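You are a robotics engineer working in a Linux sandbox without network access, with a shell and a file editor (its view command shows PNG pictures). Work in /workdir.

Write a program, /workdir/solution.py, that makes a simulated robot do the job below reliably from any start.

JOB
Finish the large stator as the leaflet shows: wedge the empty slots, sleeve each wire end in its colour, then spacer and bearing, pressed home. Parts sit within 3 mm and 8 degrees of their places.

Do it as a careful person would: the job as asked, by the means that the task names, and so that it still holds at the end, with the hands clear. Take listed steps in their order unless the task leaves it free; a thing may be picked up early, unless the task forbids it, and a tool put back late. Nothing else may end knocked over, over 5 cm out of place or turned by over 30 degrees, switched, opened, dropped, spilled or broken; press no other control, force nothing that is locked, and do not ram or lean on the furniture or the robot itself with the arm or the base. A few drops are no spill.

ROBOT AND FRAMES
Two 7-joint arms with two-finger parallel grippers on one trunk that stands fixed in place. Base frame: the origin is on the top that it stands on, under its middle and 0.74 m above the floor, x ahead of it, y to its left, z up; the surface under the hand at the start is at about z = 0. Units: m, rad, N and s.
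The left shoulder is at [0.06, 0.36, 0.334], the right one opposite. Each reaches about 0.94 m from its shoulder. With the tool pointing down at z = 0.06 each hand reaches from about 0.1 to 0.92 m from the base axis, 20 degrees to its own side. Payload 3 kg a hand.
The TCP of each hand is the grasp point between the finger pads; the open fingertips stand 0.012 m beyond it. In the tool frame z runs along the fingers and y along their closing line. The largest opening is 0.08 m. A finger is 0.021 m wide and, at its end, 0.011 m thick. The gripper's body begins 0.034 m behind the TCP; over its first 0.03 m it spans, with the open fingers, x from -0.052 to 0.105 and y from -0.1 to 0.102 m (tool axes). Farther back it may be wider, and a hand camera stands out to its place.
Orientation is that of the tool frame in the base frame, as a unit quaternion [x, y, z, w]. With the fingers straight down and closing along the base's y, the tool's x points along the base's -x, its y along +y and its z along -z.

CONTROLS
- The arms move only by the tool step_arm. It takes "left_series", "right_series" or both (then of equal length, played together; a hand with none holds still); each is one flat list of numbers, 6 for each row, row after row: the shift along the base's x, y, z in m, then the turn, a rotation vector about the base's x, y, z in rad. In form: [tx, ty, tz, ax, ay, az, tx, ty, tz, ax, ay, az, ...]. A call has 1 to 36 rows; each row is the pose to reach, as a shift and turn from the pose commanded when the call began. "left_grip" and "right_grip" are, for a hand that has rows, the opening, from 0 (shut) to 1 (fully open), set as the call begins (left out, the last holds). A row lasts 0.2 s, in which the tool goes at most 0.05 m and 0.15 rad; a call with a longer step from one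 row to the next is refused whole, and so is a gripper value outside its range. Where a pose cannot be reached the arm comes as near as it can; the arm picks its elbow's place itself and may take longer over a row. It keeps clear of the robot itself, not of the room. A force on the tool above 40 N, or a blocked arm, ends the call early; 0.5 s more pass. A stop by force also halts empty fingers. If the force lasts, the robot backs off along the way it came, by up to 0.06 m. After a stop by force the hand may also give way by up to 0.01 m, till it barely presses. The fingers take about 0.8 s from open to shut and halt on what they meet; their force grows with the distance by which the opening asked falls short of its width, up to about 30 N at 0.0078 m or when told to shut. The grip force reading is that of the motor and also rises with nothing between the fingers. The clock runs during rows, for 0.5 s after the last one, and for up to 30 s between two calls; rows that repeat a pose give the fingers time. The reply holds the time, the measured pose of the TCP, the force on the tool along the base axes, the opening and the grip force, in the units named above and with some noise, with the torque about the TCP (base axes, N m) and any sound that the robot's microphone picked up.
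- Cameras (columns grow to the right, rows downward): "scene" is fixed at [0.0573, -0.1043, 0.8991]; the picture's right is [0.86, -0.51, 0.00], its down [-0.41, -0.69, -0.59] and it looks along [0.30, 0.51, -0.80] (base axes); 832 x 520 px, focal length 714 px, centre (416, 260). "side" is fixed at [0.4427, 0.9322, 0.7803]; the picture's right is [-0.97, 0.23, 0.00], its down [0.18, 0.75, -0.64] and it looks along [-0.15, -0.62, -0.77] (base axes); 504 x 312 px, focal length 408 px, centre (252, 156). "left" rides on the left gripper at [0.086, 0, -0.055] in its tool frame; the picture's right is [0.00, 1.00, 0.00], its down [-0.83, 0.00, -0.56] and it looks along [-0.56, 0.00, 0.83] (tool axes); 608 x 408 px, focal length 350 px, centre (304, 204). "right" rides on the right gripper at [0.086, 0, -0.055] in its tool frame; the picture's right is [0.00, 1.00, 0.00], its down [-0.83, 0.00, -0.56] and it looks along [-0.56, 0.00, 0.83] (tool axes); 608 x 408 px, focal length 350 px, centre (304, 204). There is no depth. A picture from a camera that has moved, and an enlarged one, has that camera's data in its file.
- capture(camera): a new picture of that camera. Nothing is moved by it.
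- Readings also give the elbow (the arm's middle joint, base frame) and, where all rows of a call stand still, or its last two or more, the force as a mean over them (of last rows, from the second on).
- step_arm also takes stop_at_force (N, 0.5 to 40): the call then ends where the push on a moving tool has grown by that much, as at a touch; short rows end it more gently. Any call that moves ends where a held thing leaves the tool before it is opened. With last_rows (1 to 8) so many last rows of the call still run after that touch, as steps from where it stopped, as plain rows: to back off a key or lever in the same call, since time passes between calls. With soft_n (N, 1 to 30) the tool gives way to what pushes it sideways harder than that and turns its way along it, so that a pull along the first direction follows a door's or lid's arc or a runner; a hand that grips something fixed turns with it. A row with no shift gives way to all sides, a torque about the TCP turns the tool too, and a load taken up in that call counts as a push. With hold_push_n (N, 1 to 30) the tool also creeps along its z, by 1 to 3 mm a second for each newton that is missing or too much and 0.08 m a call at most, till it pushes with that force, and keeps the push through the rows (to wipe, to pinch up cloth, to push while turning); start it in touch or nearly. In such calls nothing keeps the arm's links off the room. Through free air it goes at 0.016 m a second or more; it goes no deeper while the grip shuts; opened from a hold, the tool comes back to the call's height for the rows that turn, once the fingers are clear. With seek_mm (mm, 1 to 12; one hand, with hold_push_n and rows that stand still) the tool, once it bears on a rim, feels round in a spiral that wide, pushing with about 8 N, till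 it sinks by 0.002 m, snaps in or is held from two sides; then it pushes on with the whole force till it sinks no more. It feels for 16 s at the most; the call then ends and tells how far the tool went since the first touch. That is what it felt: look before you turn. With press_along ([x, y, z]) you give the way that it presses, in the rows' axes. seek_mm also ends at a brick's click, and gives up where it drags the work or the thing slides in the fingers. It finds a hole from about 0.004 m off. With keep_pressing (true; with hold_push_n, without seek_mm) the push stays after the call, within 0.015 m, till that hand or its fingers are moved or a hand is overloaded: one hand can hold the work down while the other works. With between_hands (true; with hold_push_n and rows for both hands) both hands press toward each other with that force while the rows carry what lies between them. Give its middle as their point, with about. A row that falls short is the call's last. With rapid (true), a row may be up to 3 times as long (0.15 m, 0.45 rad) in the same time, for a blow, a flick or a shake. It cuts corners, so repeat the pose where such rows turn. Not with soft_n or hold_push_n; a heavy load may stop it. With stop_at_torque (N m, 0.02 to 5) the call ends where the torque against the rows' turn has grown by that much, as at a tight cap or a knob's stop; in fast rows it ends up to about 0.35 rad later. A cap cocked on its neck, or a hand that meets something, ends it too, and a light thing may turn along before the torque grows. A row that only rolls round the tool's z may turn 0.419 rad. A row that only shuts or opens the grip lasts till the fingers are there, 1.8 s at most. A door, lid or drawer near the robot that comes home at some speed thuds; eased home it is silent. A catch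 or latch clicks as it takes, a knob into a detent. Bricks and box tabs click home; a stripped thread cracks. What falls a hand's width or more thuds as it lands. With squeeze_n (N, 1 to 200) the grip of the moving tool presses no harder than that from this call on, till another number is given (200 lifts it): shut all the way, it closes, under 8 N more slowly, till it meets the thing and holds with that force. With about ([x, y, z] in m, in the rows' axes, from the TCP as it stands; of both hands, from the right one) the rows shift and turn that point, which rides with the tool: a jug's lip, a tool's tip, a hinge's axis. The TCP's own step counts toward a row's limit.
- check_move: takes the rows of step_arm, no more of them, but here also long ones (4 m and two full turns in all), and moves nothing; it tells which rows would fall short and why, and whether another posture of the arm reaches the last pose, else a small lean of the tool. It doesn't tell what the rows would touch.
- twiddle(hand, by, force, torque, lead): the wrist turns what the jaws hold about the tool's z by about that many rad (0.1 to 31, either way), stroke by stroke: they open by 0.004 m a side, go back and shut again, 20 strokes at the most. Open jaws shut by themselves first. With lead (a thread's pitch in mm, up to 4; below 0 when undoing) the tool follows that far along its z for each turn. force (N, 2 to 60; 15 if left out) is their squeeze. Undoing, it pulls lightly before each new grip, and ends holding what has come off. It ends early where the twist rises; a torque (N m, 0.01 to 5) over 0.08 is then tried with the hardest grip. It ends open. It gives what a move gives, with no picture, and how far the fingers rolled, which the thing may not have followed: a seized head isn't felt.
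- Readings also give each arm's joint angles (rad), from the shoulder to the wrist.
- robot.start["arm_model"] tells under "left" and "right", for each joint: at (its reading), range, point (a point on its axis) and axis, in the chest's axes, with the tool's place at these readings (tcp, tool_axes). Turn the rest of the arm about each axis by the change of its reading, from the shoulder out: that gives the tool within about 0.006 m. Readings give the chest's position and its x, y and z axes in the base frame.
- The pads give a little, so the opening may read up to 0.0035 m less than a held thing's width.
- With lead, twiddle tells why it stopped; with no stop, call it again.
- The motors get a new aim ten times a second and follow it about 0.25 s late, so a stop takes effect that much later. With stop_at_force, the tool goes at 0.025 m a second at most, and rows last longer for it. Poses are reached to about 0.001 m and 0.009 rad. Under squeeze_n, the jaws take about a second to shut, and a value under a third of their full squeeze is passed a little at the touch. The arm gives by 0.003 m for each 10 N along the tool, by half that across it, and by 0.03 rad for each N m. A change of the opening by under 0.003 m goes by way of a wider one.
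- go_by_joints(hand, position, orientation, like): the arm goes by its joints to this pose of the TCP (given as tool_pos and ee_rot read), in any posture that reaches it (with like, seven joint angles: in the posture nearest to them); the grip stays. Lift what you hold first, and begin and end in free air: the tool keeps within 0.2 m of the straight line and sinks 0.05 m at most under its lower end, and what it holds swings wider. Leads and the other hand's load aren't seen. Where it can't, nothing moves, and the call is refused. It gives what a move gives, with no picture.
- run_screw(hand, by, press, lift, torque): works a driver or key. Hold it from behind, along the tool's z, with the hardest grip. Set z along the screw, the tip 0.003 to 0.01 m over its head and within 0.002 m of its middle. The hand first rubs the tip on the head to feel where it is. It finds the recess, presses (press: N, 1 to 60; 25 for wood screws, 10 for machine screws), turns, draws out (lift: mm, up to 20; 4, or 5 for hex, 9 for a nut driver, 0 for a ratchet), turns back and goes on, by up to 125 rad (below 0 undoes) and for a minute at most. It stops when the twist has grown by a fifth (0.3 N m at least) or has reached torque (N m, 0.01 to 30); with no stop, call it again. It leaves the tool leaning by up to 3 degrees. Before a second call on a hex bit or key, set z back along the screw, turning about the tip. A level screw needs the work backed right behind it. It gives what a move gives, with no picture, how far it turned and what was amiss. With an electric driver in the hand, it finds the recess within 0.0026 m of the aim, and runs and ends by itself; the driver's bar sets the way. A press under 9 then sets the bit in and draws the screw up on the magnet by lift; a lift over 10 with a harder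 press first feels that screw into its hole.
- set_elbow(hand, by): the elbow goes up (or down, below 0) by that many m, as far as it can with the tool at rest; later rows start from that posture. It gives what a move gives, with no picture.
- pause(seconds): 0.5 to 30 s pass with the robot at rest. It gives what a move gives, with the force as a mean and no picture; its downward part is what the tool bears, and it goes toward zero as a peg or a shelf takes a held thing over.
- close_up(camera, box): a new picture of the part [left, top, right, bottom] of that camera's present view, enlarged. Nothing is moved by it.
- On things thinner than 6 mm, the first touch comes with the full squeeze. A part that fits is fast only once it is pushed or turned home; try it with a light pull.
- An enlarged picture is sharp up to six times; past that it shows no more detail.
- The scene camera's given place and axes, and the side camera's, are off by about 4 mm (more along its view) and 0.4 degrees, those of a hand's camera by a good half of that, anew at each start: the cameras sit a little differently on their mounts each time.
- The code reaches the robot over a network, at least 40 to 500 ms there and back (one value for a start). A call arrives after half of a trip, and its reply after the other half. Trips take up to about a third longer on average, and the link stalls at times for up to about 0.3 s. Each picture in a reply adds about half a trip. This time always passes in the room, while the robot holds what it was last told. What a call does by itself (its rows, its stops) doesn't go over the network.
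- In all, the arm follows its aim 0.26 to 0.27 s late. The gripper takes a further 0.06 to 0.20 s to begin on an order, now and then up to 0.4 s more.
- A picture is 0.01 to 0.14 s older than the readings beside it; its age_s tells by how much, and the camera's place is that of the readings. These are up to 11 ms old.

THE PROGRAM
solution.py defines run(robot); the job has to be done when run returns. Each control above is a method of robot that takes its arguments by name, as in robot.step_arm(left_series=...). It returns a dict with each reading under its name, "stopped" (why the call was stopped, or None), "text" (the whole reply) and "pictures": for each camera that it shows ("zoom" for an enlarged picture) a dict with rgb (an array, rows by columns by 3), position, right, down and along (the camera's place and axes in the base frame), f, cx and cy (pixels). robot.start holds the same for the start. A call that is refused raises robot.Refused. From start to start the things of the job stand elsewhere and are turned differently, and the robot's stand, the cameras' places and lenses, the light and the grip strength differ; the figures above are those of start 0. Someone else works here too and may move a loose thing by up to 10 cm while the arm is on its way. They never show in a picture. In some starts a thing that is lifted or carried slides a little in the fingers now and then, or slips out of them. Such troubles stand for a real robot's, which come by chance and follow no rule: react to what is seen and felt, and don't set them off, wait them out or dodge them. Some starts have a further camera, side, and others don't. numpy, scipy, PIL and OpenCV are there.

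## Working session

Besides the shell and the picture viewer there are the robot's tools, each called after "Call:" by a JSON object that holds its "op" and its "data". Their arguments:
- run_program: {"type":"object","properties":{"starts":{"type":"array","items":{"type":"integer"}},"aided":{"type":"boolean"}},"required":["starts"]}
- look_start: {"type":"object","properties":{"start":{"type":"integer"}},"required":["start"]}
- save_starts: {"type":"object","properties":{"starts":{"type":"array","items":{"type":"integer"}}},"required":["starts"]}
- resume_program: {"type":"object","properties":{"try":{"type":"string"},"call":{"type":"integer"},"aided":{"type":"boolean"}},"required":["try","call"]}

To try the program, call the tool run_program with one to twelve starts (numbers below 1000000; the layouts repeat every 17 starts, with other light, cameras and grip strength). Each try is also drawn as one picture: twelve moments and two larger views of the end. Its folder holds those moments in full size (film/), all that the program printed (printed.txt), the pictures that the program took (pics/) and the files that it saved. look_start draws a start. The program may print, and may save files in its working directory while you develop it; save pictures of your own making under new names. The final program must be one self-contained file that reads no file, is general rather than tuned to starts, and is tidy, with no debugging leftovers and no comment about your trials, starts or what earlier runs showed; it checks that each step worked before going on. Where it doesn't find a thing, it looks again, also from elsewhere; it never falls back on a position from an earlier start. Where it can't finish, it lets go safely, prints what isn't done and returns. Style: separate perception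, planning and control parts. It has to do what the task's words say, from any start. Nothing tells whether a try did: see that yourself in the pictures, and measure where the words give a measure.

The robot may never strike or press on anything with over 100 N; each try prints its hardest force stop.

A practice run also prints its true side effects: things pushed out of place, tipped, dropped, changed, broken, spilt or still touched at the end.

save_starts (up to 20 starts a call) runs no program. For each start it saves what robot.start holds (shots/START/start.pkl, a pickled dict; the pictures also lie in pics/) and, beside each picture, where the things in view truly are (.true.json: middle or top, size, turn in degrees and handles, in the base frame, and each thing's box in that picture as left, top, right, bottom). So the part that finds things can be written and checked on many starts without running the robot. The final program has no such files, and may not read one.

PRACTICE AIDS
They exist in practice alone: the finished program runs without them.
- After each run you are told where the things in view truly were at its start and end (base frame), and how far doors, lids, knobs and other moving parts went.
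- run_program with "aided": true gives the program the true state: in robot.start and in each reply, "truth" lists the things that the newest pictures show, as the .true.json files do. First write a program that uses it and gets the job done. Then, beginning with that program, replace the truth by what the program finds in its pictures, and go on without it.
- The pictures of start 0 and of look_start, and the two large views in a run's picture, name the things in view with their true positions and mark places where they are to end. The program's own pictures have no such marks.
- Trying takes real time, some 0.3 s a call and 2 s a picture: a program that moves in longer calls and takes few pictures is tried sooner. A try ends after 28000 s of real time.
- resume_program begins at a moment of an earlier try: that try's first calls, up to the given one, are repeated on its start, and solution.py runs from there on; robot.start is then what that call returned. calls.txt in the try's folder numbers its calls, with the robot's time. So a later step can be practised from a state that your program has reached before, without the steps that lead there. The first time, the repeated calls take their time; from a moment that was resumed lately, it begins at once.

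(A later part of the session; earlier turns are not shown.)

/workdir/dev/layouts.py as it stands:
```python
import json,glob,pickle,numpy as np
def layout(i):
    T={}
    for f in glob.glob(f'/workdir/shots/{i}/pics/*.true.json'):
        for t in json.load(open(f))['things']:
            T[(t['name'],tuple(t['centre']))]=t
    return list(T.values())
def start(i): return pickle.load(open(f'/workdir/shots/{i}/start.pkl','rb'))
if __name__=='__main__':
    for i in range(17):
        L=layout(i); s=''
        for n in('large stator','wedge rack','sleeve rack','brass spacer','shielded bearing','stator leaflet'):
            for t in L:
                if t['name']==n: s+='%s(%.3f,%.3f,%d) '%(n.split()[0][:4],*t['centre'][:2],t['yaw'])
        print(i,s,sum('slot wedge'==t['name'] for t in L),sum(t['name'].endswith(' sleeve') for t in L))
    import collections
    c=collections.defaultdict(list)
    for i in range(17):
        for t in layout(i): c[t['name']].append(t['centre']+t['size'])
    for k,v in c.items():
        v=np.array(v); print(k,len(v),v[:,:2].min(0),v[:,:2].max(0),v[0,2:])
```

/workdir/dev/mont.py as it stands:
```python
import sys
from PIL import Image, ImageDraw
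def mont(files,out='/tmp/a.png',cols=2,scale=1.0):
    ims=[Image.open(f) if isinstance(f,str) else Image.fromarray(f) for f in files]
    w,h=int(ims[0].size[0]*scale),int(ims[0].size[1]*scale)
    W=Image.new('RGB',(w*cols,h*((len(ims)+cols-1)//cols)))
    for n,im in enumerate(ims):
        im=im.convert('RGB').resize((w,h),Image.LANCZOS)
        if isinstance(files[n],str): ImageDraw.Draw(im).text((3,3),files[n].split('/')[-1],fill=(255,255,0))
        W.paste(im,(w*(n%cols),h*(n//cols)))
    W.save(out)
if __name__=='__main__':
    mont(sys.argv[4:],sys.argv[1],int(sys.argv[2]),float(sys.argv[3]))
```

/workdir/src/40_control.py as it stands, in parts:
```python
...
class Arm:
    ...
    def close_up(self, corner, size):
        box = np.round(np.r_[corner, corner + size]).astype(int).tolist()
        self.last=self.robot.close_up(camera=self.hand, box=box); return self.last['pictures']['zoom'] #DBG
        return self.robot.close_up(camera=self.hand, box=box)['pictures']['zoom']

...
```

```bash
cd /workdir; cat src/50_job.py
```

```text
# ==========================================================================
# The job
# ==========================================================================

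CLEAR_HEIGHT = 0.42
SURVEY_PLACES = ((0.385, 0.25, 0.55), (0.385, 0.48, 0.45), (0.385, 0.05, 0.45), (0.28, 0.28, 0.45))      # of the camera
TOUCH, PUSH, PRESS = 3.5, 7.0, 15.0
PROBES = np.array([(0, 0), (0, 0), (1, 0), (-1, 0), (0, 1), (0, -1), (2, 0), (-2, 0), (1, 0), (-1, 0)]) * 1.2 * MM
COSTLY = 13.0      # a part is rather moved to a bare spot first than taken to its seat by a plan that costs more
MOST_TRIES, MOST_SETBACKS = 8, 20


class Job:
    def __init__(self, robot):
        self.robot, self.scene = robot, Scene()
        self.planner = Planner(robot.start, self.scene)
        self.arms = {hand: Arm(robot, hand, self.planner) for hand in HANDS}
        self.arm = self.arms['right']
        self.seat = self.transfer = self.stroke = None      # those under way
        self.tries, self.set_down = Counter(), []

    # Getting about

    def use(self, hand):
        """Let this hand work, with the other one out of its way."""
        if hand != self.arm.hand:
            self.arm.travel(PARKED[self.arm.hand])
            self.arms[hand].reply = self.arm.reply
            self.arm = self.arms[hand]
        if self.arm.mount is None and self.scene.seats:
            self.study_stator()

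    def approach(self, stroke):
        """Go to the top of a stroke, and make sure that the arm can go down it."""
        self.stroke = stroke
        self.arm.travel(stroke.posture, stroke.high)
        if not self.arm.reaches(stroke.low):
            raise Setback('the place is out of reach')

    def withdraw(self):
        """Go back up the stroke that is under way."""
        stroke, self.stroke = self.stroke, None
        if stroke is not None:
            self.arm.rise(stroke.high[2, 3])

    def visit(self, views):
        """Go to one view after another with open fingers, leaving out those that the arm doesn't get to."""
        for view in views:
            try:
                self.arm.travel(view.posture, view.high)
            except Setback:
                continue
            self.arm.grip(FULL_OPENING)
            yield view

    # Looking

    def overviews(self):
        """Pictures of the table from above, from one place after another."""
        self.use('left')
        for place in SURVEY_PLACES:
            tool = pose(place, [[0, 1, 0], [1, 0, 0], [0, 0, -1]]) @ np.linalg.inv(self.arm.camera)
            for _ in self.visit(self.planner.strokes('left', [tool], FULL_OPENING, shortest=0)):
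                yield self.arm.overview()

    def pictures_of(self, points, distances):
        """Close pictures of these points from several sides."""
        views = plan_views(self.planner, self.arm.hand, self.arm.camera, points.mean(0), distances)
        return [self.arm.look(points) for _ in self.visit(views)]

    def stator_outline(self):
        return carried(self.scene.stator, arc((0, 0, RIM_TOP), STATOR_RADIUS + 12 * MM)[:, :3])

    def survey(self):
        """Find the stator, the things round it, and how far the job has come."""
        scene = self.scene
        for picture in self.overviews():
            show('survey',picture,np.zeros((0,6))) #DBG
            stator = find_stator(picture)
            if stator is not None:
                scene.stator = stator
                read_overview(picture, scene)
                self.study_stator()
                picture.camera = picture.given @ self.arm.mount
                record('survey',self.arm.last,picture=picture,scene=scene) #DBG
                read_overview(picture, scene)
                log('survey',[(p.colour,p.pose[:2,3].round(3)) for p in scene.parts],len(scene.spots),'spots') #DBG
                return
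        raise Setback('the stator is not found')

    def study_stator(self):
        """Look at the stator from all sides: that gives its pose, the camera's mount, and the state of the seats."""
        scene = self.scene
        pictures = self.pictures_of(self.stator_outline(), (0.33, 0.21, 0.21, 0.21))
        if len(pictures) < 2:
            raise Setback('the arm gets to no place from where to see the stator')
        scene.stator, self.arm.mount = calibrate(pictures, scene.stator)
        for p in pictures: show('calib',p,placed(self.scene.stator,stator_edges())) #DBG
        if not scene.seats:
            scene.seats = order_seats(self.planner, find_seats(pictures, scene.stator))
        for seat in scene.seats:
            if seat.shape not in RINGS or seat.state != 'home':
                seat.state = seat_state(pictures, scene.stator, seat)

    def sight_stator(self):
        """Measure the stator anew from where the hand is.  Returns the picture."""
        picture = self.arm.look(self.stator_outline())
        self.scene.stator = measure_stator(picture, self.scene.stator)
        return picture

    def sight_held(self, part, held, touched):
        """Measure anew how a part sits in the fingers."""
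        arm = self.arm
        picture = arm.look(box_round(arm.pose @ held, part.shape, 10 * MM))
        record('held',arm.last,picture=picture,tool=arm.tool_in(picture),part=part,held=held,opening=arm.width,touched=touched) #DBG
        held = measure_held(picture, arm.tool_in(picture), part, held, arm.width, touched)
        log('    tool_in-pose',((arm.tool_in(picture)-arm.pose)[:3,3]*1e3).round(2),'pose-aim',((arm.pose-arm.aim)[:3,3]*1e3).round(2),'stator',(self.scene.stator[:3,3]*1e3).round(1)) #DBG
        true_held(arm.last,arm.tool_in(picture)@held,part) #DBG
        return held

    def search(self, seat):
        """Find a part for the seat, wherever it stands or lies."""
        scene, shape = self.scene, seat.shape
        for picture in self.overviews():
            show('search',picture,np.zeros((0,6))); record('search',self.arm.last,picture=picture,scene=scene,seat=seat) #DBG
            racks, parts = find_racks(picture, scene.stator)
            scene.racks += [rack for rack in racks if all(gap(rack, known) > RACK_WIDTH / 2 for known in scene.racks)]
            parts = [part for part in parts if part.colour == seat.colour]
            if parts:
                return parts
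            guesses = [part for part in self.set_down if part.colour == seat.colour]
            guesses += guess_lying(picture, scene, shape, seat.colour)
            guesses += guess_flat(picture, scene, shape, seat.colour) if shape in RINGS else []
            guesses = [guess for guess in guesses if gap(guess.middle, scene.stator) > 8 * MM]
            zooms = [self.arm.look(box_round(guess.pose, shape, 15 * MM)) for guess in guesses]
            ranked = sorted(((*measure_loose([zoom], guess), zoom) for zoom, guess in zip(zooms, guesses)),
                            key=lambda entry: -entry[0])
            for _, guess, zoom in [entry for entry in ranked if entry[0] > 0.2][:3]:
                pictures = self.pictures_of(box_round(guess.pose, shape, 20 * MM), (0.23, 0.23))
                record('loose',self.arm.last,pictures=[zoom]+pictures,guess=guess,scene=scene) #DBG
                score, part = measure_loose([zoom] + pictures, guess)
                if score > 0.33:
                    truth(self.robot,scene) #DBG
                    return [part]
        truth(self.robot,scene) #DBG
        self.tries[seat] += 2
        raise Setback('no part for it is found')

    # Handling

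    def take(self, transfer):
        """Pick the part up.  Returns how it sits in the tool."""
        self.use(transfer.pick.hand)
        arm, part, grip, stroke = self.arm, transfer.part, transfer.grip, transfer.pick
        arm.grip(grip.width + APPROACH)
        self.approach(stroke)
        goal = shift(z=-grip.hover) @ stroke.low
        planned = part.pose = goal @ grip.held
        arm.glide(shift(z=SHORT_STROKE) @ stroke.low)
        pictures = [arm.look(box_round(part.pose, part.shape, 10 * MM))]
        part.pose = measure_part(pictures, part)
        goal = pose(part.pose[:3, 3]) @ turn(z=rotation_between(planned, part.pose)[2]) @ pose(-planned[:3, 3]) @ goal
        arm.glide(shift(z=22 * MM) @ goal)
        stopped = ( #DBG
        arm.move(shift(z=-grip.hover) @ goal, MM if grip.hover else 3 * MM, rest=2, force=TOUCH if grip.hover else 5.0)
        ) #DBG
        log('  pick err',((arm.pose-goal)[:3,3]*1e3).round(2),bool(stopped),arm.reading('contact_force')) #DBG
        if arm.pose[2, 3] > goal[2, 3] + 3 * MM:
            raise Setback('the fingers met something')
        pictures.append(arm.look(box_round(part.pose, part.shape, 6 * MM)))
        part.pose = measure_part(pictures, part)
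        arm.grip(0)
        log('  width',arm.width,arm.reading('contact_force')) #DBG
        if not max(grip.width - 3 * MM, 0.8 * MM) < arm.width < grip.width + MM + grip.hover:
            arm.grip(grip.width + APPROACH)
            raise Setback('the grip missed')
        seen = np.linalg.inv(arm.pose) @ part.pose      # the pads centre and square it, but for its swing
        held = pose(seen[:3, 3] * [1, 0, 1]) @ turn(y=rotation_between(grip.held, seen)[1]) @ pose(axes=grip.held[:3, :3])
        log('  held0',((held-grip.held)[:3,3]*1e3).round(2),(rotation_between(grip.held,held)/DEG).round(1)) #DBG
        self.scene.parts.remove(part)
        self.transfer, arm.load, arm.gripped = transfer, box_round(held, part.shape, 4 * MM), arm.width
        self.withdraw()
        maybe_drop(self,part) #DBG
        return held

    def put_down(self, stroke):
        """Lower the held part till it touches, and let it go."""
        arm, part, grip = self.arm, self.transfer.part, self.transfer.grip
        self.approach(stroke)
        arm.glide(shift(z=20 * MM) @ stroke.low)
        arm.move(shift(z=-10 * MM) @ stroke.low, 1.5 * MM, force=TOUCH)
        log('  put err',((arm.pose-stroke.low)[:3,3]*1e3).round(2)) #DBG
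        part.pose = shift(z=-HOVER) @ stroke.low @ grip.held
        self.scene.parts.append(part)
        self.set_down.append(replace(part))
        arm.let_go(grip.width + APPROACH)
        self.withdraw()

    def tool_at(self, seat, top, held, probe=(0, 0)):
        """The tool's pose, on the stroke under way, that has the part's top at this height over its seat."""
        heading = symmetries(seat.shape)[self.stroke.index]
        return seat.pose(self.scene.stator, top) @ heading @ shift(*probe) @ np.linalg.inv(held)

    def feel_in(self, seat, part, held, probe):
        """Lower the part into its seat, this far off the aim.  Returns whether the seat has caught it."""
        arm, shape = self.arm, seat.shape
        over = shape.entry + shape.length

        def lower(top, step, force):
            return arm.move(self.tool_at(seat, top, held, probe), step, rest=1, force=force)

        def foot(held=held):
            entry = seat.pose(self.scene.stator, shape.entry)
            return carried(np.linalg.inv(entry) @ arm.pose @ held, np.array([0, 0, -shape.length]))

        stopped = lower(over + 3 * MM, 3 * MM, TOUCH) or lower(over - 4 * MM, 0.7 * MM, TOUCH)
        log('  entry',probe*1e3,(foot()*1e3).round(2),bool(stopped),arm.reading('contact_force')) #DBG
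        if stopped and (shape in RINGS or foot()[2] > -1.5 * MM):
            return foot()[2] < -shape.caught
        if shape is SLEEVE:      # it might swing aside and pass the wire
            lower(over - 10 * MM, 1.5 * MM, PUSH)
            aside = np.linalg.norm(foot(self.sight_held(part, held, True))[:2])
            log('  aside',round(aside*1e3,1),(foot()*1e3).round(2)) #DBG
            if aside > 3 * MM or foot()[2] > -shape.caught:
                return False
        lower(shape.release, 1.5 * MM, PUSH)
        log('  down',(foot()*1e3).round(2),bool(arm.reply['stopped']),arm.reading('contact_force')) #DBG
        return foot()[2] < -shape.caught

    def insert(self, seat, transfer, held):
        """Bring the held part into its seat, and let it go there."""
        arm, part, grip, shape = self.arm, transfer.part, transfer.grip, seat.shape
        self.approach(transfer.place)
        touched = False
        for probe in PROBES:
            tool = self.tool_at(seat, shape.entry + shape.length + 15 * MM, held)
            too_low = RIM_TOP + 70 * MM - (tool @ arm.camera)[2, 3]
            arm.glide(shift(z=max(min(too_low, self.stroke.high[2, 3] - tool[2, 3]), 0)) @ tool)
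            self.sight_stator()
            held = self.sight_held(part, held, touched)
            touched = np.linalg.norm(rotation_between(grip.held, held)) < 7 * DEG
            if not touched:      # it has swung so far that the hand must come another way
                self.withdraw()
                grip = replace(grip, held=held)
                places = plan_places(self.planner, arm.hand, seat, grip)
                if not places:
                    raise Setback('the part has swung too far in the fingers')
                self.approach(places[0])
            elif self.feel_in(seat, part, held, probe):
                arm.let_go(grip.width + LETTING_GO)
                return self.withdraw()
            else:
                arm.rise(self.tool_at(seat, shape.entry + shape.length + 8 * MM, held)[2, 3])
        raise Setback('the part does not go in')

    def press(self, seat):
        """Press the part home with the fingertips, and feel where it then stands."""
        stroke, shape = plan_press(self.planner, seat, self.arm.hand), seat.shape
        if stroke is None:
            raise Setback('neither hand can press there')
        planned = np.linalg.inv(self.scene.stator) @ shift(z=-HOVER) @ stroke.low
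        self.use(stroke.hand)
        arm = self.arm
        arm.grip(shape.straddle)
        self.approach(stroke)
        above = shift(z=shape.entry + shape.length - shape.home + 3 * MM)
        arm.glide(above @ self.scene.stator @ planned)
        self.sight_stator()
        home = self.scene.stator @ planned
        arm.glide(above @ home)
        stopped = (arm.move(shift(z=4 * MM) @ home, 1.2 * MM, force=PRESS)
                   or arm.move(shift(z=-9 * MM) @ home, 0.6 * MM, force=PRESS))
        proud = arm.pose[2, 3] - home[2, 3]
        log('press',seat,round(proud*1e3,2),bool(stopped),'snap' in arm.reply['text'],'tilt',round(np.arcsin(home[2,0])/DEG)) #DBG
        if not stopped or abs(proud) > 2.5 * MM:
            raise Setback(f'pressed, the fingertips stand {proud / MM:.1f} mm above its home')
        seat.state = 'home'
        self.withdraw()

    # The order of things

    def advance(self, seat):
        """Do the next step for this seat: press its part home, fit it, or first move it to a better place."""
        scene = self.scene
        if seat.state == 'on':
            return self.press(seat)
        if seat.shape in RINGS and self.tries[seat] > 2:      # look at it closely this time
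            scene.parts = [part for part in scene.parts if part.colour != seat.colour]
        if not any(part.colour == seat.colour for part in scene.parts):
            scene.parts += self.search(seat)
        parts = [part for part in scene.parts if part.colour == seat.colour]
        transfer = plan_transfer(self.planner, parts, seat, self.arm.hand)
        if transfer is None or transfer.cost > COSTLY:
            relocation = plan_relocation(self.planner, parts[0], seat, self.arm.hand)
            if relocation is not None:
                log_plan('RELOCATE',seat,relocation,self) #DBG
                self.take(relocation)
                return self.put_down(relocation.place)
        if transfer is None:
            raise Setback('neither hand can bring the part there')
        log_plan('',seat,transfer,self) #DBG
        self.insert(seat, transfer, self.take(transfer))
        self.arm.grip(self.arm.width + APPROACH)
        seat.state = 'on' if seat.shape in RINGS else seat_state([self.sight_stator()], scene.stator, seat)
        if seat.state == 'empty':
            raise Setback('the part is not seen in its seat')

    def back_off(self):
        """Get the hand clear, and lay down what it holds: on a bare spot, or else where it came from."""
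        self.withdraw()
        if self.arm.load is not None:
            transfer = self.transfer
            puts = plan_put_downs(self.planner, transfer.part, transfer.grip, transfer.pick)
            self.put_down(puts[0] if puts else transfer.pick)

    def next_seat(self):
        """The first seat that is not done and still has tries left.  The bearing waits for the spacer."""
        for seat in self.scene.seats:
            if seat.state != 'home' and self.tries[seat] < MOST_TRIES:
                return seat
            if seat.state != 'home' and seat.shape is SPACER:
                break
        return None

    def work(self):
        """Take stock, then fill the seats in their order, till a look at the stator shows nothing more to do."""
        self.seat = None
        self.back_off()
        self.survey()
        while (seat := self.next_seat()) is not None:
            self.seat = seat
            self.tries[seat] += 1
            self.advance(seat)
            if self.next_seat() is None:
                self.seat = None
                self.study_stator()

    def do(self):
        for arm in self.arms.values():
            arm.rise(CLEAR_HEIGHT)
        for _ in range(MOST_SETBACKS):
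            try:
                self.work()
                break
            except (Setback, self.robot.Refused) as setback:
                print(f'{self.seat or "Taking stock"}: {setback}')
                log('SETBACK',self.seat,setback,'t',self.arm.reply['time'],'tcp',self.arm.pose[:3,3],'w',self.arm.width) #DBG
                show('setback',self.arm.picture(self.robot.capture(camera=self.arm.hand)['pictures'][self.arm.hand]),np.zeros((0,6))) #DBG
                if self.stroke is not None and not isinstance(setback, Slip):
                    self.planner.failed.append(self.stroke)
        try:
            self.back_off()
            self.arm.travel(PARKED[self.arm.hand])
        except (Setback, self.robot.Refused) as setback:
            print(f'Clearing the hands: {setback}')

    def undone(self):
        return [str(seat) for seat in self.scene.seats if seat.state != 'home'] if self.scene.seats else ['everything']


def run(robot):
    job = Job(robot)
    job.do()
    print('Not done: ' + ', '.join(job.undone()) if job.undone() else 'The stator is finished.')
    log('END',job.undone(),'t',job.arm.reply['time']) #DBG
```

```bash
cd /workdir; cat dev/lib.py dev/t_plan.py dev/ed.py dev/lf.sh; ls runs/029_start17 | grep -v jpg | head -80; ls runs/029_start17/pics | head -5; cat runs/029_start17/pics/$(ls runs/029_start17/pics | grep json | grep -v true | sed -n 5p); head -12 runs/029_start17/calls.txt | cut -c1-200
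```

```text
import sys,glob,json,time,pickle; sys.path.insert(0,'/workdir/dev')
for _f in sorted(glob.glob('/workdir/src/[0-8]*.py')): exec(compile(open(_f).read(),_f,'exec'))
from PIL import Image
from layouts import layout,start
from stitch import stitched
from mont import mont
np.set_printoptions(suppress=True,precision=3,linewidth=200,legacy='1.25')
def raw(f):
    d=json.load(open(f+'.json')); d['rgb']=np.array(Image.open(f+'.png').convert('RGB')); return d
def draw(pic,X,im=None,col=(0,255,0),r=1):
    if im is None: im=np.clip(pic.rgb,0,255).astype(np.uint8)
    for u in pic.project(X[:,:3]): cv2.circle(im,tuple(int(v) for v in np.round(np.clip(u,-1e4,1e4)*8)),int(8*r),col,-1,cv2.LINE_AA,3)
    return im
def zooms(run): return sorted(f[:-4] for f in glob.glob(f'/workdir/runs/{run}/pics/*_zoom.png'))
def over(run,k=0):
    Z=[raw(f) for f in zooms(run)[k:k+4]]; p=Picture(dict(Z[0],rgb=np.vstack([np.hstack([z['rgb'] for z in Z[:2]]),np.hstack([z['rgb'] for z in Z[2:]])]))); p.balance(); return p

log=print
def show(*a): pass
def record(*a,**k): pass
def _unplain(o):
    if isinstance(o,list): return [_unplain(v) for v in o]
    if isinstance(o,dict) and '_kind' in o:
        k=o['_kind']
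        if k=='Shape': return globals()[o['name'].upper()]
        r=object.__new__(globals()[k]); r.__dict__.update({a:_unplain(b) for a,b in o.items() if a!='_kind'})
        if k=='Picture': r.rgb=r.rgb.astype(np.float32)
        return r
    return o
def recs(pattern):
    for f in sorted(glob.glob('/workdir/runs/'+pattern+'.pkl')):
        yield f[14:-4],{k:_unplain(v) for k,v in pickle.load(open(f,'rb')).items()}
exec(open('/workdir/dev/lib.py').read())
EXTRA={1:dict(st=(.36,.47),lf=(.598,.408,-88)),12:dict(st=(.36,.47),lf=(.5975,.49,-90))}
def scene_of(i):
    T=layout(i); sc=Scene()
    for t in T:
        c=t['centre']; n=t['name']; f=shift(c[0],c[1])
        if n=='large stator': sc.stator=f
        if n=='stator leaflet': sc.leaflet=f@turn(z=(t['yaw']+90)*DEG)@shift(-.0965)
        if n=='slot wedge': sc.parts.append(Part(WEDGE,'white',f@turn(z=t['yaw']*DEG)@shift(z=.034)))
        if n.endswith(' sleeve'): sc.parts.append(Part(SLEEVE,n.split()[0],f@turn(z=t['yaw']*DEG)@shift(z=.046)))
        if n=='brass spacer': sc.parts.append(Part(SPACER,'brass',f@shift(z=.012)))
        if n=='shielded bearing': sc.parts.append(Part(BEARING,'steel',f@shift(z=.010)))
    for sh in(WEDGE,SLEEVE):
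        P=[p for p in sc.parts if p.shape is sh]; m=np.mean([p.pose[:3,3] for p in P],0); sc.racks.append(pose([m[0],m[1],0],P[0].pose[:3,:3]))
    if i in EXTRA:
        sc.stator=shift(*EXTRA[i]['st']); l=EXTRA[i]['lf']; sc.leaflet=shift(*l[:2])@turn(z=(l[2]+90)*DEG)@shift(-.0965)
    sc.seats=[Seat(WEDGE,'white',a*DEG) for a in(180,0,90,270)]+[Seat(SLEEVE,c,a) for c,a in zip(SLEEVE_COLOURS,WIRE_ANGLES)]+[Seat(SPACER,'brass',0),Seat(BEARING,'steel',0)]
    P=grid(span(.25,.05),span(.25,.05),[0.])+sc.stator[:3,3]; ob=obstacles_of(sc)
    sc.spots=[pose(p) for p in P[(cdist(P[:,:2],ob[:,:2])-ob[:,3]).min(1)>.05] if p[0]>.18 and p[0]<.52]
    return sc
def desc(s):
    R=s.low[:3,:3]; return '%4.0f/%3.0f'%(np.arctan2(-R[0,1],R[1,1])/DEG,np.arcsin(R[2,0])/DEG)
if __name__=='__main__':
  for i in map(int,sys.argv[1:]):
    sc=scene_of(i); st=start(i); pl=Planner(st,sc); t=time.time()
    q=pl.postures; q.update(left=np.array([0,-.7,0,2.5,0,1.2,0]),right=PARKED['right']); act='left'; sc.seats.insert(2,sc.seats.pop(0)); sc.seats=order_seats(pl,sc.seats); s=str([round(x.angle/DEG) for x in sc.seats[:4]])
    class R: start=st
    cam=Arm(R,'left',pl).camera; s+=' S'+''.join(str(len(pl.strokes('left',[pose(p,[[0,1,0],[1,0,0],[0,0,-1]])@np.linalg.inv(cam)],.08,shortest=0))) for p in SURVEY_PLACES)
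    for seat in sc.seats:
      for again in range(2):
        P=[p for p in sc.parts if p.colour==seat.colour]
        if not P: break
        b=plan_transfer(pl,P,seat,act); rel=b is None
        if rel: b=plan_relocation(pl,P[0],seat,act)
        if not b: s+=' %s:NONE'%seat.colour; sc.parts.remove(P[0]); break
        if b.pick.hand!=act: s+=' park%d'%len(pl.route(act,q[act],PARKED[act],hand_boxes(.02)) or []); q[act]=PARKED[act]
        act=b.pick.hand; w=b.grip.width; r1=pl.route(act,q[act],b.pick.posture,hand_boxes(w+.01)); sc.parts.remove(b.part); r2=pl.route(act,b.pick.posture,b.place.posture,hand_boxes(w,box_round(b.grip.held,seat.shape,.004))); q[act]=b.place.posture
        s+=' %s%s:%s%s%s %.1f %s%s%s'%('REL'*rel,seat.colour[:3],act[0].upper(),desc(b.pick).split('/')[1].strip(),'t' if w<.004 else '',b.cost,len(r1 or []),len(r2 or []),'s'*int(b.pick.high[2,3]<.17)+'S'*int(b.place.high[2,3]<.17))
        if not rel: break
        sc.parts.append(Part(seat.shape,seat.colour,shift(z=-HOVER)@b.place.low@b.grip.held))
      seat.state='home'
      if seat.shape in RINGS:
        p=plan_press(pl,seat,act); s+=' p%s'%('NONE' if p is None else p.hand[0]+desc(p).split('/')[1].strip()+' %.1f'%p.cost)
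    print(i,s,'%.0fs'%(time.time()-t),flush=True)
def sub(f,a,b,n=1):
    f='/workdir/src/'+f if not f.startswith('/') else f
    s=open(f).read(); assert s.count(a)==n,(f,a,s.count(a)); open(f,'w').write(s.replace(a,b))
def between(f,a,b,new):
    f='/workdir/src/'+f if not f.startswith('/') else f
    s=open(f).read(); assert s.count(a)==1,(f,a,s.count(a)); i=s.index(a); j=s.index(b,i+len(a)) if b else len(s); open(f,'w').write(s[:i]+new+s[j:])
#!/bin/bash
# filtered full log: dev/lf.sh run [extra exclude]
grep -v -E "^  seat |^  stator |^collars|^stator score|^calibrate|^survey|lying\?|loose 1|T .* rack${2:+|$2}" /workdir/runs/$1/log.txt | sed 's/array//g; s/stopped in row/row/; s/the commanded pose.*one//; s/  */ /g; s/\[ /[/g; s/ ,/,/g; s/ \]/]/g' | cut -c1-${W:-170}
calls.txt
film
film.png
log.txt
pics
printed.txt
r006_survey.pkl
r014_survey.pkl
r017_held.pkl
r027_survey.pkl
r030_held.pkl
r033_search.pkl
r039_loose.pkl
r051_survey.pkl
r052_search.pkl
r059_loose.pkl
r069_survey.pkl
r070_search.pkl
r077_loose.pkl
r087_survey.pkl
r088_search.pkl
r095_loose.pkl
r105_survey.pkl
r106_search.pkl
r113_loose.pkl
r123_survey.pkl
r124_search.pkl
r131_loose.pkl
r137_held.pkl
r139_held.pkl
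r147_survey.pkl
r148_search.pkl
r155_loose.pkl
r164_survey.pkl
r165_search.pkl
r172_loose.pkl
r181_survey.pkl
r182_search.pkl
r189_loose.pkl
r198_survey.pkl
r199_search.pkl
r206_loose.pkl
r215_survey.pkl
r216_search.pkl
r223_loose.pkl
r232_survey.pkl
r233_search.pkl
r240_loose.pkl
r249_survey.pkl
r250_search.pkl
r257_loose.pkl
r266_survey.pkl
r267_search.pkl
r274_loose.pkl
r283_survey.pkl
r284_search.pkl
r291_loose.pkl
r300_survey.pkl
r307_survey.pkl
r315_survey.pkl
r316_search.pkl
r322_loose.pkl
r325_loose.pkl
r328_loose.pkl
r332_search.pkl
r338_loose.pkl
r342_search.pkl
solution.py
000_left.json
000_left.png
000_right.json
000_right.png
000_scene.json
{"position": [0.3849, 0.2499, 0.5494], "right": [-0.0013, 1.0, 0.0001], "down": [1.0, 0.0013, -0.0004], "along": [-0.0004, 0.0001, -1.0], "f": 699.2, "cx": 608.0, "cy": 408.0, "age_s": 0.038}1 2.0 s step_arm
2 3.5 s step_arm
3 5.5 s step_arm
4 6.8 s step_arm
5 9.8 s go_by_joints
6 11.8 s go_by_joints
7 13.9 s go_by_joints
8 15.2 s step_arm
9 15.5 s close_up
10 16.0 s close_up
11 16.5 s close_up
12 17.1 s close_up
```

```bash
cd /workdir; cp solution.py old/solution_029.py; cp -r src old/src_029; cat > solution.py <<'EOF'
import numpy as np
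from scipy.spatial.transform import Rotation as R
np.set_printoptions(suppress=True, precision=3)
def cam(reply, hand, name):
    p = reply['pictures'][name]
    Rt = R.from_quat(reply[hand+'_ee_rot']).as_matrix()
    print(hand, reply[hand+'_tool_pos'], reply[hand+'_ee_rot'], (Rt.T @ (np.array(p['position']) - reply[hand+'_tool_pos']))*1e3, Rt.T @ np.array([p['right'], p['down'], p['along']]).T[:,2], Rt.T @ np.array(p['right']))
def run(robot):
    for h in ('left','right'):
        cam(robot.start, h, h)
        print(np.array(robot.start['arm_model'][h]['tool_axes']), robot.start['arm_model'][h]['tcp'])
        r = robot.close_up(camera=h, box=[0,0,304,204])
        print(list(r.keys()))
        try: cam(r, h, 'zoom')
        except Exception as e: print('ERR', e)
    r = robot.step_arm(right_series=[0,-0.02,0,0,0,0.14, 0,-0.04,0,0,0,0.28, 0,-0.06,0,0,0.1,0.38, 0,-0.08,0,0,0.2,0.48])
    print(r['right_tool_pos'], r['right_ee_rot'], r['stopped'])
    r = robot.close_up(camera='right', box=[0,0,304,204]); print(r['stopped'], r['text'])
    cam(r, 'right', 'zoom')
EOF
```

```text
(no output)
```

Call:
{"op": "run_program", "data": {"starts": [17]}}

```text
start 17: the program crashed; ended at 3 s after 4 calls; force stops 0; side effects: none; picture: runs/030_start17/film.png
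truly, at the start (base frame, m): red sleeve middle [0.407, 0.211, 0.03], turned -78.0 degrees; yellow sleeve middle [0.424, 0.133, 0.03], turned -78.0 degrees; blue sleeve middle [0.398, 0.25, 0.03], turned -78.0 degrees; black sleeve middle [0.415, 0.172, 0.03], turned -78.0 degrees; slot wedge middle [0.414, 0.618, 0.02], turned -110.0 degrees; slot wedge middle [0.4, 0.581, 0.02], turned -110.0 degrees; slot wedge middle [0.386, 0.543, 0.02], turned -110.0 degrees; slot wedge middle [0.373, 0.506, 0.02], turned -110.0 degrees; brass spacer middle [0.215, 0.593, 0.006], turned 100.0 degrees; shielded bearing middle [0.463, 0.315, 0.005], turned -26.0 degrees; large stator middle [0.36, 0.37, 0.061], turned -90.0 degrees; wedge rack middle [0.393, 0.562, 0.008], turned -110.0 degrees; stator leaflet middle [0.641, 0.367, 0.133], turned -89.0 degrees; upper motor cover middle [0.415, -0.055, 0.021], turned -70.0 degrees; ceiling fan motor leaflet middle [0.637, -0.28, 0.133], turned -90.0 degrees; sleeve rack middle [0.411, 0.191, 0.014], turned -78.0 degrees
truly, at the end (base frame, m): red sleeve middle [0.407, 0.211, 0.03], turned -78.0 degrees; yellow sleeve middle [0.424, 0.133, 0.03], turned -78.0 degrees; blue sleeve middle [0.398, 0.25, 0.03], turned -78.0 degrees; black sleeve middle [0.415, 0.172, 0.03], turned -78.0 degrees; slot wedge middle [0.414, 0.618, 0.02], turned -110.0 degrees; slot wedge middle [0.4, 0.581, 0.02], turned -110.0 degrees; slot wedge middle [0.386, 0.543, 0.02], turned -110.0 degrees; slot wedge middle [0.373, 0.506, 0.02], turned -110.0 degrees; brass spacer middle [0.215, 0.593, 0.006], turned 100.0 degrees; shielded bearing middle [0.463, 0.315, 0.005], turned -26.0 degrees; large stator middle [0.36, 0.37, 0.061], turned -90.0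 degrees; wedge rack middle [0.393, 0.562, 0.008], turned -110.0 degrees; stator leaflet middle [0.641, 0.367, 0.133], turned -89.0 degrees; ceiling fan motor leaflet middle [0.637, -0.28, 0.133], turned -90.0 degrees; upper motor cover middle [0.415, -0.055, 0.021], turned -70.0 degrees; sleeve rack middle [0.411, 0.191, 0.014], turned -78.0 degrees
left [0.4209, 0.4697, 0.3354] [0.0, 1.0, 0.0, 0.0] [ 86.1  -0.2 -54.6] [-0.562  0.     0.827] [-0.001  1.    -0.001]
[[-1.  0.  0.]
 [ 0.  1.  0.]
 [ 0.  0. -1.]] [0.4206, 0.4696, 0.0014]
['stopped', 'text', '2.00 times; it has an f, cx and cy of its own', 'pictures']
ERR 'left_ee_rot'
right [0.5986, 0.0268, 0.3725] [0.0, 1.0, 0.0, 0.0] [ 84.5  -0.2 -56. ] [-0.561 -0.001  0.827] [-0.002  1.    -0.001]
[[-1.  0.  0.]
 [ 0.  1. -0.]
 [ 0. -0. -1.]] [0.5986, 0.0271, 0.0385]
['stopped', 'text', '2.00 times; it has an f, cx and cy of its own', 'pictures']
ERR 'right_ee_rot'
[0.6003, -0.0535, 0.3729] [-0.237, 0.967, 0.0, -0.096] None
None 2.00 times; it has an f, cx and cy of its own
Traceback (most recent call last):
  File "solution.py", line 19, in run
    cam(r, 'right', 'zoom')
    ~~~^^^^^^^^^^^^^^^^^^^^
  File "solution.py", line 6, in cam
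    Rt = R.from_quat(reply[hand+'_ee_rot']).as_matrix()
                     ~~~~~^^^^^^^^^^^^^^^^
KeyError: 'right_ee_rot'
```

```bash
cd /workdir; cat > solution.py <<'EOF'
import numpy as np
from scipy.spatial.transform import Rotation as R
np.set_printoptions(suppress=True, precision=3, linewidth=200)
def cam(tag, reply, hand, p):
    Rt = R.from_quat(reply[hand+'_ee_rot']).as_matrix()
    print(tag, hand, reply[hand+'_tool_pos'], reply[hand+'_ee_rot'], (Rt.T @ (np.array(p['position']) - reply[hand+'_tool_pos']))*1e3, Rt.T @ np.array(p['along']), Rt.T @ np.array(p['right']))
def run(robot):
    for h in ('left','right'):
        cam('start', robot.start, h, robot.start['pictures'][h])
    r = robot.capture(camera='right'); print(list(r.keys()))
    h='right'
    def both(tag, r):
        for h in ('left','right'):
            cam(tag, r, h, robot.close_up(camera=h, box=[0,0,304,204])['pictures']['zoom'])
    r = robot.step_arm(right_series=[0]*12); both('still', r)
    r = robot.step_arm(right_series=[0,-0.02,0,0,0,0.14, 0,-0.04,0,0,0,0.28, 0,-0.06,0,0,0.1,0.38, 0,-0.08,0,0,0.2,0.48]+[0,-0.08,0,0,0.2,0.48]*2); both('moved', r)
    r = robot.step_arm(right_series=[0]*12); both('still', r)
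    r = robot.step_arm(right_series=list(np.ravel([[-0.015*k,0,-0.008*k,0,0,-0.12*k] for k in list(range(1,13))+[12,12]]).tolist())); both('moved', r)
    r = robot.step_arm(right_series=[0]*12); both('still', r)
EOF
```

```text
(no output)
```

Call:
{"op": "run_program", "data": {"starts": [17]}}

```text
start 17: the program ran to its end; ended at 15 s after 16 calls; force stops 0; side effects: none; picture: runs/031_start17/film.png
truly, at the start (base frame, m): red sleeve middle [0.407, 0.211, 0.03], turned -78.0 degrees; yellow sleeve middle [0.424, 0.133, 0.03], turned -78.0 degrees; blue sleeve middle [0.398, 0.25, 0.03], turned -78.0 degrees; black sleeve middle [0.415, 0.172, 0.03], turned -78.0 degrees; slot wedge middle [0.414, 0.618, 0.02], turned -110.0 degrees; slot wedge middle [0.4, 0.581, 0.02], turned -110.0 degrees; slot wedge middle [0.386, 0.543, 0.02], turned -110.0 degrees; slot wedge middle [0.373, 0.506, 0.02], turned -110.0 degrees; brass spacer middle [0.215, 0.593, 0.006], turned 100.0 degrees; shielded bearing middle [0.463, 0.315, 0.005], turned -26.0 degrees; large stator middle [0.36, 0.37, 0.061], turned -90.0 degrees; wedge rack middle [0.393, 0.562, 0.008], turned -110.0 degrees; stator leaflet middle [0.641, 0.367, 0.133], turned -89.0 degrees; upper motor cover middle [0.415, -0.055, 0.021], turned -70.0 degrees; ceiling fan motor leaflet middle [0.637, -0.28, 0.133], turned -90.0 degrees; sleeve rack middle [0.411, 0.191, 0.014], turned -78.0 degrees
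truly, at the end (base frame, m): red sleeve middle [0.407, 0.211, 0.03], turned -78.0 degrees; yellow sleeve middle [0.424, 0.133, 0.03], turned -78.0 degrees; blue sleeve middle [0.398, 0.25, 0.03], turned -78.0 degrees; black sleeve middle [0.415, 0.172, 0.03], turned -78.0 degrees; slot wedge middle [0.414, 0.618, 0.02], turned -110.0 degrees; slot wedge middle [0.4, 0.581, 0.02], turned -110.0 degrees; slot wedge middle [0.386, 0.543, 0.02], turned -110.0 degrees; slot wedge middle [0.373, 0.506, 0.02], turned -110.0 degrees; brass spacer middle [0.215, 0.593, 0.006], turned 100.0 degrees; shielded bearing middle [0.463, 0.315, 0.005], turned -26.0 degrees; upper motor cover middle [0.415, -0.055, 0.021], turned -70.0 degrees; large stator middle [0.36, 0.37, 0.061], turned -90.0 degrees; cover screw middle [0.505, -0.235, 0.041], turned -90.0 degrees; large red bearing middle [0.265, -0.04, 0.006], turned -90.0 degrees; small black bearing middle [0.265, -0.12, 0.005], turned -90.0 degrees; cover screw middle [0.505, -0.265, 0.041], turned -90.0 degrees
start left [0.4209, 0.4697, 0.3354] [0.0, 1.0, 0.0, 0.0] [ 86.1  -0.2 -54.6] [-0.562  0.     0.827] [-0.001  1.    -0.001]
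start right [0.5986, 0.0268, 0.3725] [0.0, 1.0, 0.0, 0.0] [ 84.5  -0.2 -56. ] [-0.561 -0.001  0.827] [-0.002  1.    -0.001]
['stopped', 'text', 'taken', 'pictures']
still left [0.4208, 0.4697, 0.3354] [0.0, 1.0, 0.0, 0.0] [ 86.1  -0.1 -54.6] [-0.562  0.     0.828] [-0.001  1.    -0.001]
still right [0.5986, 0.0269, 0.3725] [0.0, 1.0, 0.0, 0.0] [ 84.6  -0.2 -56. ] [-0.561 -0.     0.827] [-0.002  1.    -0.001]
moved left [0.421, 0.4697, 0.3354] [0.0, 1.0, 0.0, 0.0] [ 86.1  -0.2 -54.5] [-0.562  0.     0.828] [-0.001  1.    -0.001]
moved right [0.5992, -0.053, 0.3732] [-0.237, 0.966, 0.001, -0.099] [ 84.966  -0.864 -56.016] [-0.562  0.001  0.827] [ 0.     1.    -0.002]
still left [0.421, 0.4697, 0.3354] [0.0, 1.0, 0.0, 0.0] [ 86.1  -0.2 -54.5] [-0.562  0.     0.828] [-0.001  1.    -0.001]
still right [0.5993, -0.053, 0.3731] [-0.237, 0.966, 0.001, -0.099] [ 85.072  -0.814 -56.095] [-0.563  0.001  0.827] [ 0.     1.    -0.002]
moved left [0.4209, 0.4696, 0.3354] [0.0, 1.0, 0.0, 0.0] [ 86.1  -0.2 -54.5] [-0.562  0.     0.827] [-0.001  1.    -0.001]
moved right [0.42, -0.0526, 0.2767] [0.46, 0.883, 0.065, -0.074] [ 85.068   0.602 -56.173] [-0.562 -0.002  0.827] [-0.002  1.     0.001]
still left [0.4209, 0.4696, 0.3354] [0.0, 1.0, 0.0, 0.0] [ 86.1  -0.2 -54.5] [-0.562  0.     0.828] [-0.001  1.    -0.001]
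still right [0.4201, -0.0526, 0.2766] [0.46, 0.883, 0.064, -0.074] [ 85.092   0.412 -56.343] [-0.562 -0.     0.827] [-0.001  1.    -0.001]
```

```bash
cd /workdir; for r in 028_start3 029_start17 029_start24; do echo $r; grep -E "tool_in|^ [a-z].* (left|right) |^calibrate" runs/$r/log.txt | sed 's/  */ /g' | cut -c1-150 | head -50; done
```

```text
028_start3
calibrate [-0.15 0.92 0. -0. -0. -0.37 -0.68 0.08 2.79 2.59 1.63 -1.65] [0.79, 0.74, 0.77, 0.76]
 wedge at 0 degrees right 4.0 tilt 0 0 w 3 t 53.5
calibrate [ 0.92 -0.93 0. -0. -0. 1.43 -1.2 -1.55 -4.59 1.44 -0.48 -0.97] [0.8, 0.74, 0.76, 0.81]
 wedge at 180 degrees right 1.37 tilt 6 6 w 3 t 175.9
 wedge at 90 degrees right 2.19 tilt 30 30 w 11 t 225.7
calibrate [ 0.64 0.35 -0. 0. -0. -18.07 -1.04 -0.21 2.96 1.6 3.11 -2.64] [0.76, 0.69, 0.75, 0.75]
calibrate [ 0.69 -0.7 -0. -0. 0. -18.65 -0.6 -0.1 2.79 1.87 1.52 -2.42] [0.77, 0.68, 0.74, 0.74]
calibrate [ 0.6 0.15 -0. -0. -0. -18.26 -0.83 -0.21 2.77 1.39 2.26 -2.42] [0.77, 0.7, 0.75, 0.75]
calibrate [ 0.74 0.18 -0. -0. -0. -17.48 -0.76 -0.1 2.9 1.87 2.09 -3.13] [0.76, 0.69, 0.75, 0.74]
calibrate [ 0.86 0.35 -0. -0. -0. -15.1 -1.18 -0.69 3.07 -0.52 3.78 -5.11] [0.78, 0.69, 0.74, 0.72]
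calibrate [ -0.34 -0.51 -0. -0. -0. -12.12 -0.16 -0.37 2.83 1.35 -0.38 1.24] [0.77, 0.69, 0.74, 0.74]
calibrate [ 0.69 0.7 -0. -0. -0. -5.49 -1.01 -0.83 3.04 -1.07 3.28 -4.84] [0.77, 0.7, 0.74, 0.74]
 black sleeve left 0.45 tilt 0 0 w 7 t 1328.1
 red sleeve left 1.25 tilt 6 6 w 7 t 1391.8
 yellow sleeve left 0.48 tilt 0 0 w 7 t 1445.1
 blue sleeve left 1.19 tilt 0 0 w 7 t 1497.0
 brass spacer left 0.69 tilt 0 0 w 22 t 1551.2
 steel bearing left 0.47 tilt 0 0 w 32 t 1623.9
calibrate [ 0.07 0.25 0. -0. -0. 0.2 -1.16 -0.91 2.92 -1.26 3.58 -5.46] [0.71, 0.7, 0.63, 0.61]
029_start17
calibrate [ 1.63 -1.01 -0. -0. -0. -3.97 1.02 1.73 1.32 0.35 -3.78 4.27] [0.81, 0.76, 0.78, 0.81]
 wedge at 180 degrees left 3.65 tilt 18 18 w 11 t 47.5
calibrate [-0.48 0. 0. -0. -0. -1.51 0.5 2.09 1.29 1.62 -1.61 2.22] [0.82, 0.76, 0.77, 0.81]
 wedge at 180 degrees left 3.66 tilt 18 18 w 11 t 140.8
 tool_in-pose [ 0.21 0.14 -0.09] pose-aim [-0.44 -0.29 0.02] stator [359.8 369.7 0.1]
 wedge at 0 degrees left 0.36 tilt 0 0 w 11 t 207.6
calibrate [-0.36 -0.17 0. -0. 0. -2.28 0.47 1.19 1.38 -1.74 -1.77 2.84] [0.82, 0.74, 0.78, 0.8]
 wedge at 0 degrees left 0.42 tilt 0 0 w 11 t 273.1
 tool_in-pose [-0.05 -0.14 0.09] pose-aim [-0.64 0.1 0.29] stator [359.2 369.8 -0.4]
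 wedge at 270 degrees left 8.19 tilt 35 -55 w 11 side t 433.2
calibrate [-0.45 -0.09 -0. -0. 0. -2.99 0.65 2.01 1.26 1.58 -2.18 3.33] [0.79, 0.73, 0.76, 0.79]
 wedge at 270 degrees left 8.48 tilt -25 65 w 11 side t 539.4
calibrate [-0.45 0.04 -0. 0. 0. 0.5 0.09 1.7 1.29 0.17 0.28 0.42] [0.8, 0.72, 0.77, 0.79]
 wedge at 270 degrees left 9.13 tilt 35 -55 w 11 side t 649.6
calibrate [-0.48 -0.97 -0. 0. 0. -2.15 0.2 2.14 1.23 2.25 -0.83 2.51] [0.79, 0.73, 0.77, 0.79]
 wedge at 270 degrees left 9.92 tilt -25 65 w 11 side t 761.8
calibrate [ 0.54 -0.06 0. -0. 0. -2.74 0.42 2.14 1.28 2.28 -1.6 3.32] [0.8, 0.73, 0.76, 0.79]
 wedge at 270 degrees left 8.32 tilt 30 -60 w 11 side t 880.1
calibrate [ 0.67 -0.14 0. 0. 0. -0.47 0. 1.59 1.3 -0.42 0.2 1.28] [0.8, 0.73, 0.77, 0.8]
 wedge at 270 degrees left 10.14 tilt -20 70 w 11 side t 991.7
 tool_in-pose [-0.07 -0.03 -0.56] pose-aim [-0.24 0.47 0.01] stator [359.8 369.9 -0.3]
 tool_in-pose [-0.11 -0.35 -0.45] pose-aim [-0.15 0.47 -0.26] stator [359.8 369.9 0. ]
calibrate [-0.34 -1.15 0. -0. 0. -8.13 1.21 1.77 1.33 0.29 -5.04 8.08] [0.8, 0.73, 0.76, 0.79]
calibrate [-0.39 0.98 -0. -0. 0. -6.91 0.4 2.05 1.22 2.09 -1.55 7.43] [0.8, 0.71, 0.77, 0.79]
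calibrate [-0.69 -0.15 -0. -0. 0. 1.44 0.13 1.83 1.23 2.01 -0.42 -0.71] [0.79, 0.64, 0.76, 0.79]
calibrate [ 0.58 0.01 0. -0. 0. -2.89 0.52 1.74 1.24 0.44 -1.58 3.01] [0.79, 0.72, 0.77, 0.79]
calibrate [-0.4 0.05 -0. -0. 0. 0.61 0.02 1.92 1.24 1.25 0.46 0.42] [0.8, 0.72, 0.76, 0.79]
calibrate [ 0.58 -1.13 -0. -0. 0. -2.82 0.1 1.92 1.29 1.39 -0.15 3.65] [0.8, 0.71, 0.76, 0.79]
calibrate [-0.34 -1.07 -0. -0. 0. 0.93 0.2 1.71 1.27 0.14 -0.87 -0.36] [0.8, 0.73, 0.76, 0.79]
calibrate [ 0.6 -0.12 -0. -0. 0. -4.94 0.86 1.77 1.23 0.17 -3.34 5.11] [0.79, 0.73, 0.77, 0.79]
calibrate [-0.39 0.02 -0. -0. 0. -1.48 -0.02 1.81 1.34 0.29 0.65 2.48] [0.79, 0.72, 0.76, 0.8]
calibrate [-0.48 -1.18 -0. -0. 0. -3.9 0.7 2.09 1.28 1.83 -2.23 4.49] [0.8, 0.72, 0.76, 0.79]
 black sleeve left 1.09 tilt 0 0 w 7 t 1963.5
calibrate [-0.38 -0.09 -0. -0. 0. -1.83 0.43 1.76 1.23 0.87 -1.49 2.52] [0.79, 0.72, 0.77, 0.79]
 black sleeve left 1.13 tilt 0 0 w 7 t 2027.4
calibrate [-0.36 -1.01 0. -0. 0. -2.2 0.26 1.61 1.23 0.1 -1.23 2.79] [0.8, 0.73, 0.76, 0.79]
029_start24
calibrate [ 1.83 3.24 0. -0. -0. 0.03 1.24 0.46 2.06 -3.24 2.3 2.04] [0.79, 0.72, 0.78, 0.72]
 wedge at 0 degrees right 3.4 tilt 0 0 w 11 t 45.1
calibrate [-0.27 -1.41 0. -0. 0. -5.27 0.02 -0.32 7.7 0.54 -3.3 1.4 ] [0.77, 0.72, 0.76, 0.77]
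calibrate [-0.22 0.36 -0. 0. 0. -0.34 1.39 1.07 2.16 -0.54 1.8 2.33] [0.77, 0.71, 0.77, 0.74]
 wedge at 0 degrees right 3.8 tilt 0 0 w 11 t 191.3
 tool_in-pose [-0.9 -1.68 0.21] pose-aim [ 0.09 -0.54 -0.08] stator [309.2 168.9 0.1]
 wedge at 90 degrees right 1.76 tilt 12 12 w 11 t 265.4
calibrate [ 0.83 0.36 -0. -0. 0. -0.82 1.41 0.36 2.18 -3.75 1.8 2.63] [0.77, 0.69, 0.77, 0.72]
 wedge at 90 degrees right 4.49 tilt -18 -18 w 11 t 322.9
 tool_in-pose [ 0.79 -1.69 0.53] pose-aim [-0.37 0.23 -0.5 ] stator [309.7 168.4 0. ]
 tool_in-pose [ 0.42 -1.65 0.66] pose-aim [0.05 0.3 0.36] stator [309.7 168.4 0.4]
 wedge at 180 degrees right 2.33 tilt 23 23 w 11 t 409.7
calibrate [-0.29 0.36 -0. -0. -0. -3.73 1.27 0.4 1.99 -2.95 1.95 5.64] [0.76, 0.59, 0.77, 0.69]
 wedge at 180 degrees left 5.03 tilt 23 23 w 3 t 468.1
 tool_in-pose [-0.43 0.04 -0.48] pose-aim [-0.31 -0.2 -0.84] stator [309.7 170.3 -0.1]
 wedge at 270 degrees left 4.95 tilt 40 -50 w 11 side t 556.7
calibrate [ 0.75 0.28 -0. 0. -0. 2.07 1.05 0.47 2.12 -3.18 3.47 0.25] [0.76, 0.68, 0.75, 0.7]
 wedge at 270 degrees left 6.23 tilt 40 -50 w 11 side t 667.2
calibrate [-0.22 0.34 0. 0. -0. 3.5 0.9 0.76 2.21 -2.13 4.06 -1.31] [0.76, 0.67, 0.75, 0.69]
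calibrate [-0.16 0.32 -0. -0. 0. 0.17 1.18 0.27 2.21 -3.94 2.88 1.99] [0.76, 0.67, 0.76, 0.7]
 wedge at 270 degrees left 7.34 tilt -25 65 w 11 side t 888.3
calibrate [-0.13 -0.83 -0. -0. -0. -1.56 1.45 0.86 2.09 -0.95 1.15 3.4 ] [0.76, 0.66, 0.75, 0.7]
calibrate [ 0.72 0.26 0. 0. 0. -2.07 1.54 0.71 2.17 -2.03 1.45 3.91] [0.76, 0.67, 0.75, 0.71]
calibrate [ 0.84 0.26 -0. 0. 0. 0.67 1.25 0.65 2.1 -2.83 2.35 1.31] [0.77, 0.67, 0.75, 0.71]
 wedge at 270 degrees left 7.94 tilt 40 -50 w 11 side t 1196.2
calibrate [-0.26 0.27 -0. -0. 0. -0.35 1.45 0.92 2.07 -1.38 1.83 2.38] [0.76, 0.67, 0.76, 0.7]
calibrate [ 0.8 0.32 -0. 0. 0. 3.09 0.85 0.61 2.11 -2.75 4.48 -0.94] [0.76, 0.67, 0.76, 0.7]
 black sleeve left 1.07 tilt 6 6 w 7 t 1368.6
calibrate [-0.11 -0.75 -0. 0. 0. -0.78 1.38 0.05 2.16 -5.17 1.87 2.74] [0.75, 0.67, 0.76, 0.69]
calibrate [-0.18 0.31 0. -0. -0. -1.18 1.25 0.74 2.05 -1.91 2.61 3.09] [0.76, 0.67, 0.76, 0.71]
 black sleeve left 2.63 tilt 30 30 w 7 t 1714.5
calibrate [ 0.69 -0.62 -0. -0. 0. 1.65 1.08 0.68 2.04 -2.12 3.29 0.27] [0.76, 0.67, 0.74, 0.7]
calibrate [-0.17 0.29 -0. -0. -0. -0.22 1.27 0.57 2.18 -2.68 1.97 2.14] [0.77, 0.67, 0.76, 0.7]
 red sleeve left 1.69 tilt 18 18 w 7 t 1935.9
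calibrate [-0.07 0.31 -0. 0. 0. 6.15 0.82 0.22 2.17 -3.96 4.23 -4.06] [0.77, 0.66, 0.75, 0.7]
calibrate [-0.17 0.35 0. -0. 0. -2.45 1.73 0.36 2.17 -3.63 0.47 4.18] [0.76, 0.66, 0.74, 0.7]
 red sleeve left 4.38 tilt 40 -50 w 7 side t 2214.9
calibrate [-0.14 0.21 0. -0. 0. -2.82 1.65 0.06 2.21 -4.68 0.59 4.36] [0.77, 0.66, 0.75, 0.7]
 red sleeve left 4.86 tilt 40 -50 w 7 side t 2310.2
calibrate [-0.25 0.38 -0. -0. 0. -1.94 1.27 0.54 2.08 -2.92 1.84 3.99] [0.76, 0.66, 0.76, 0.71]
 red sleeve left 4.94 tilt 35 -55 w 7 side t 2410.6
```

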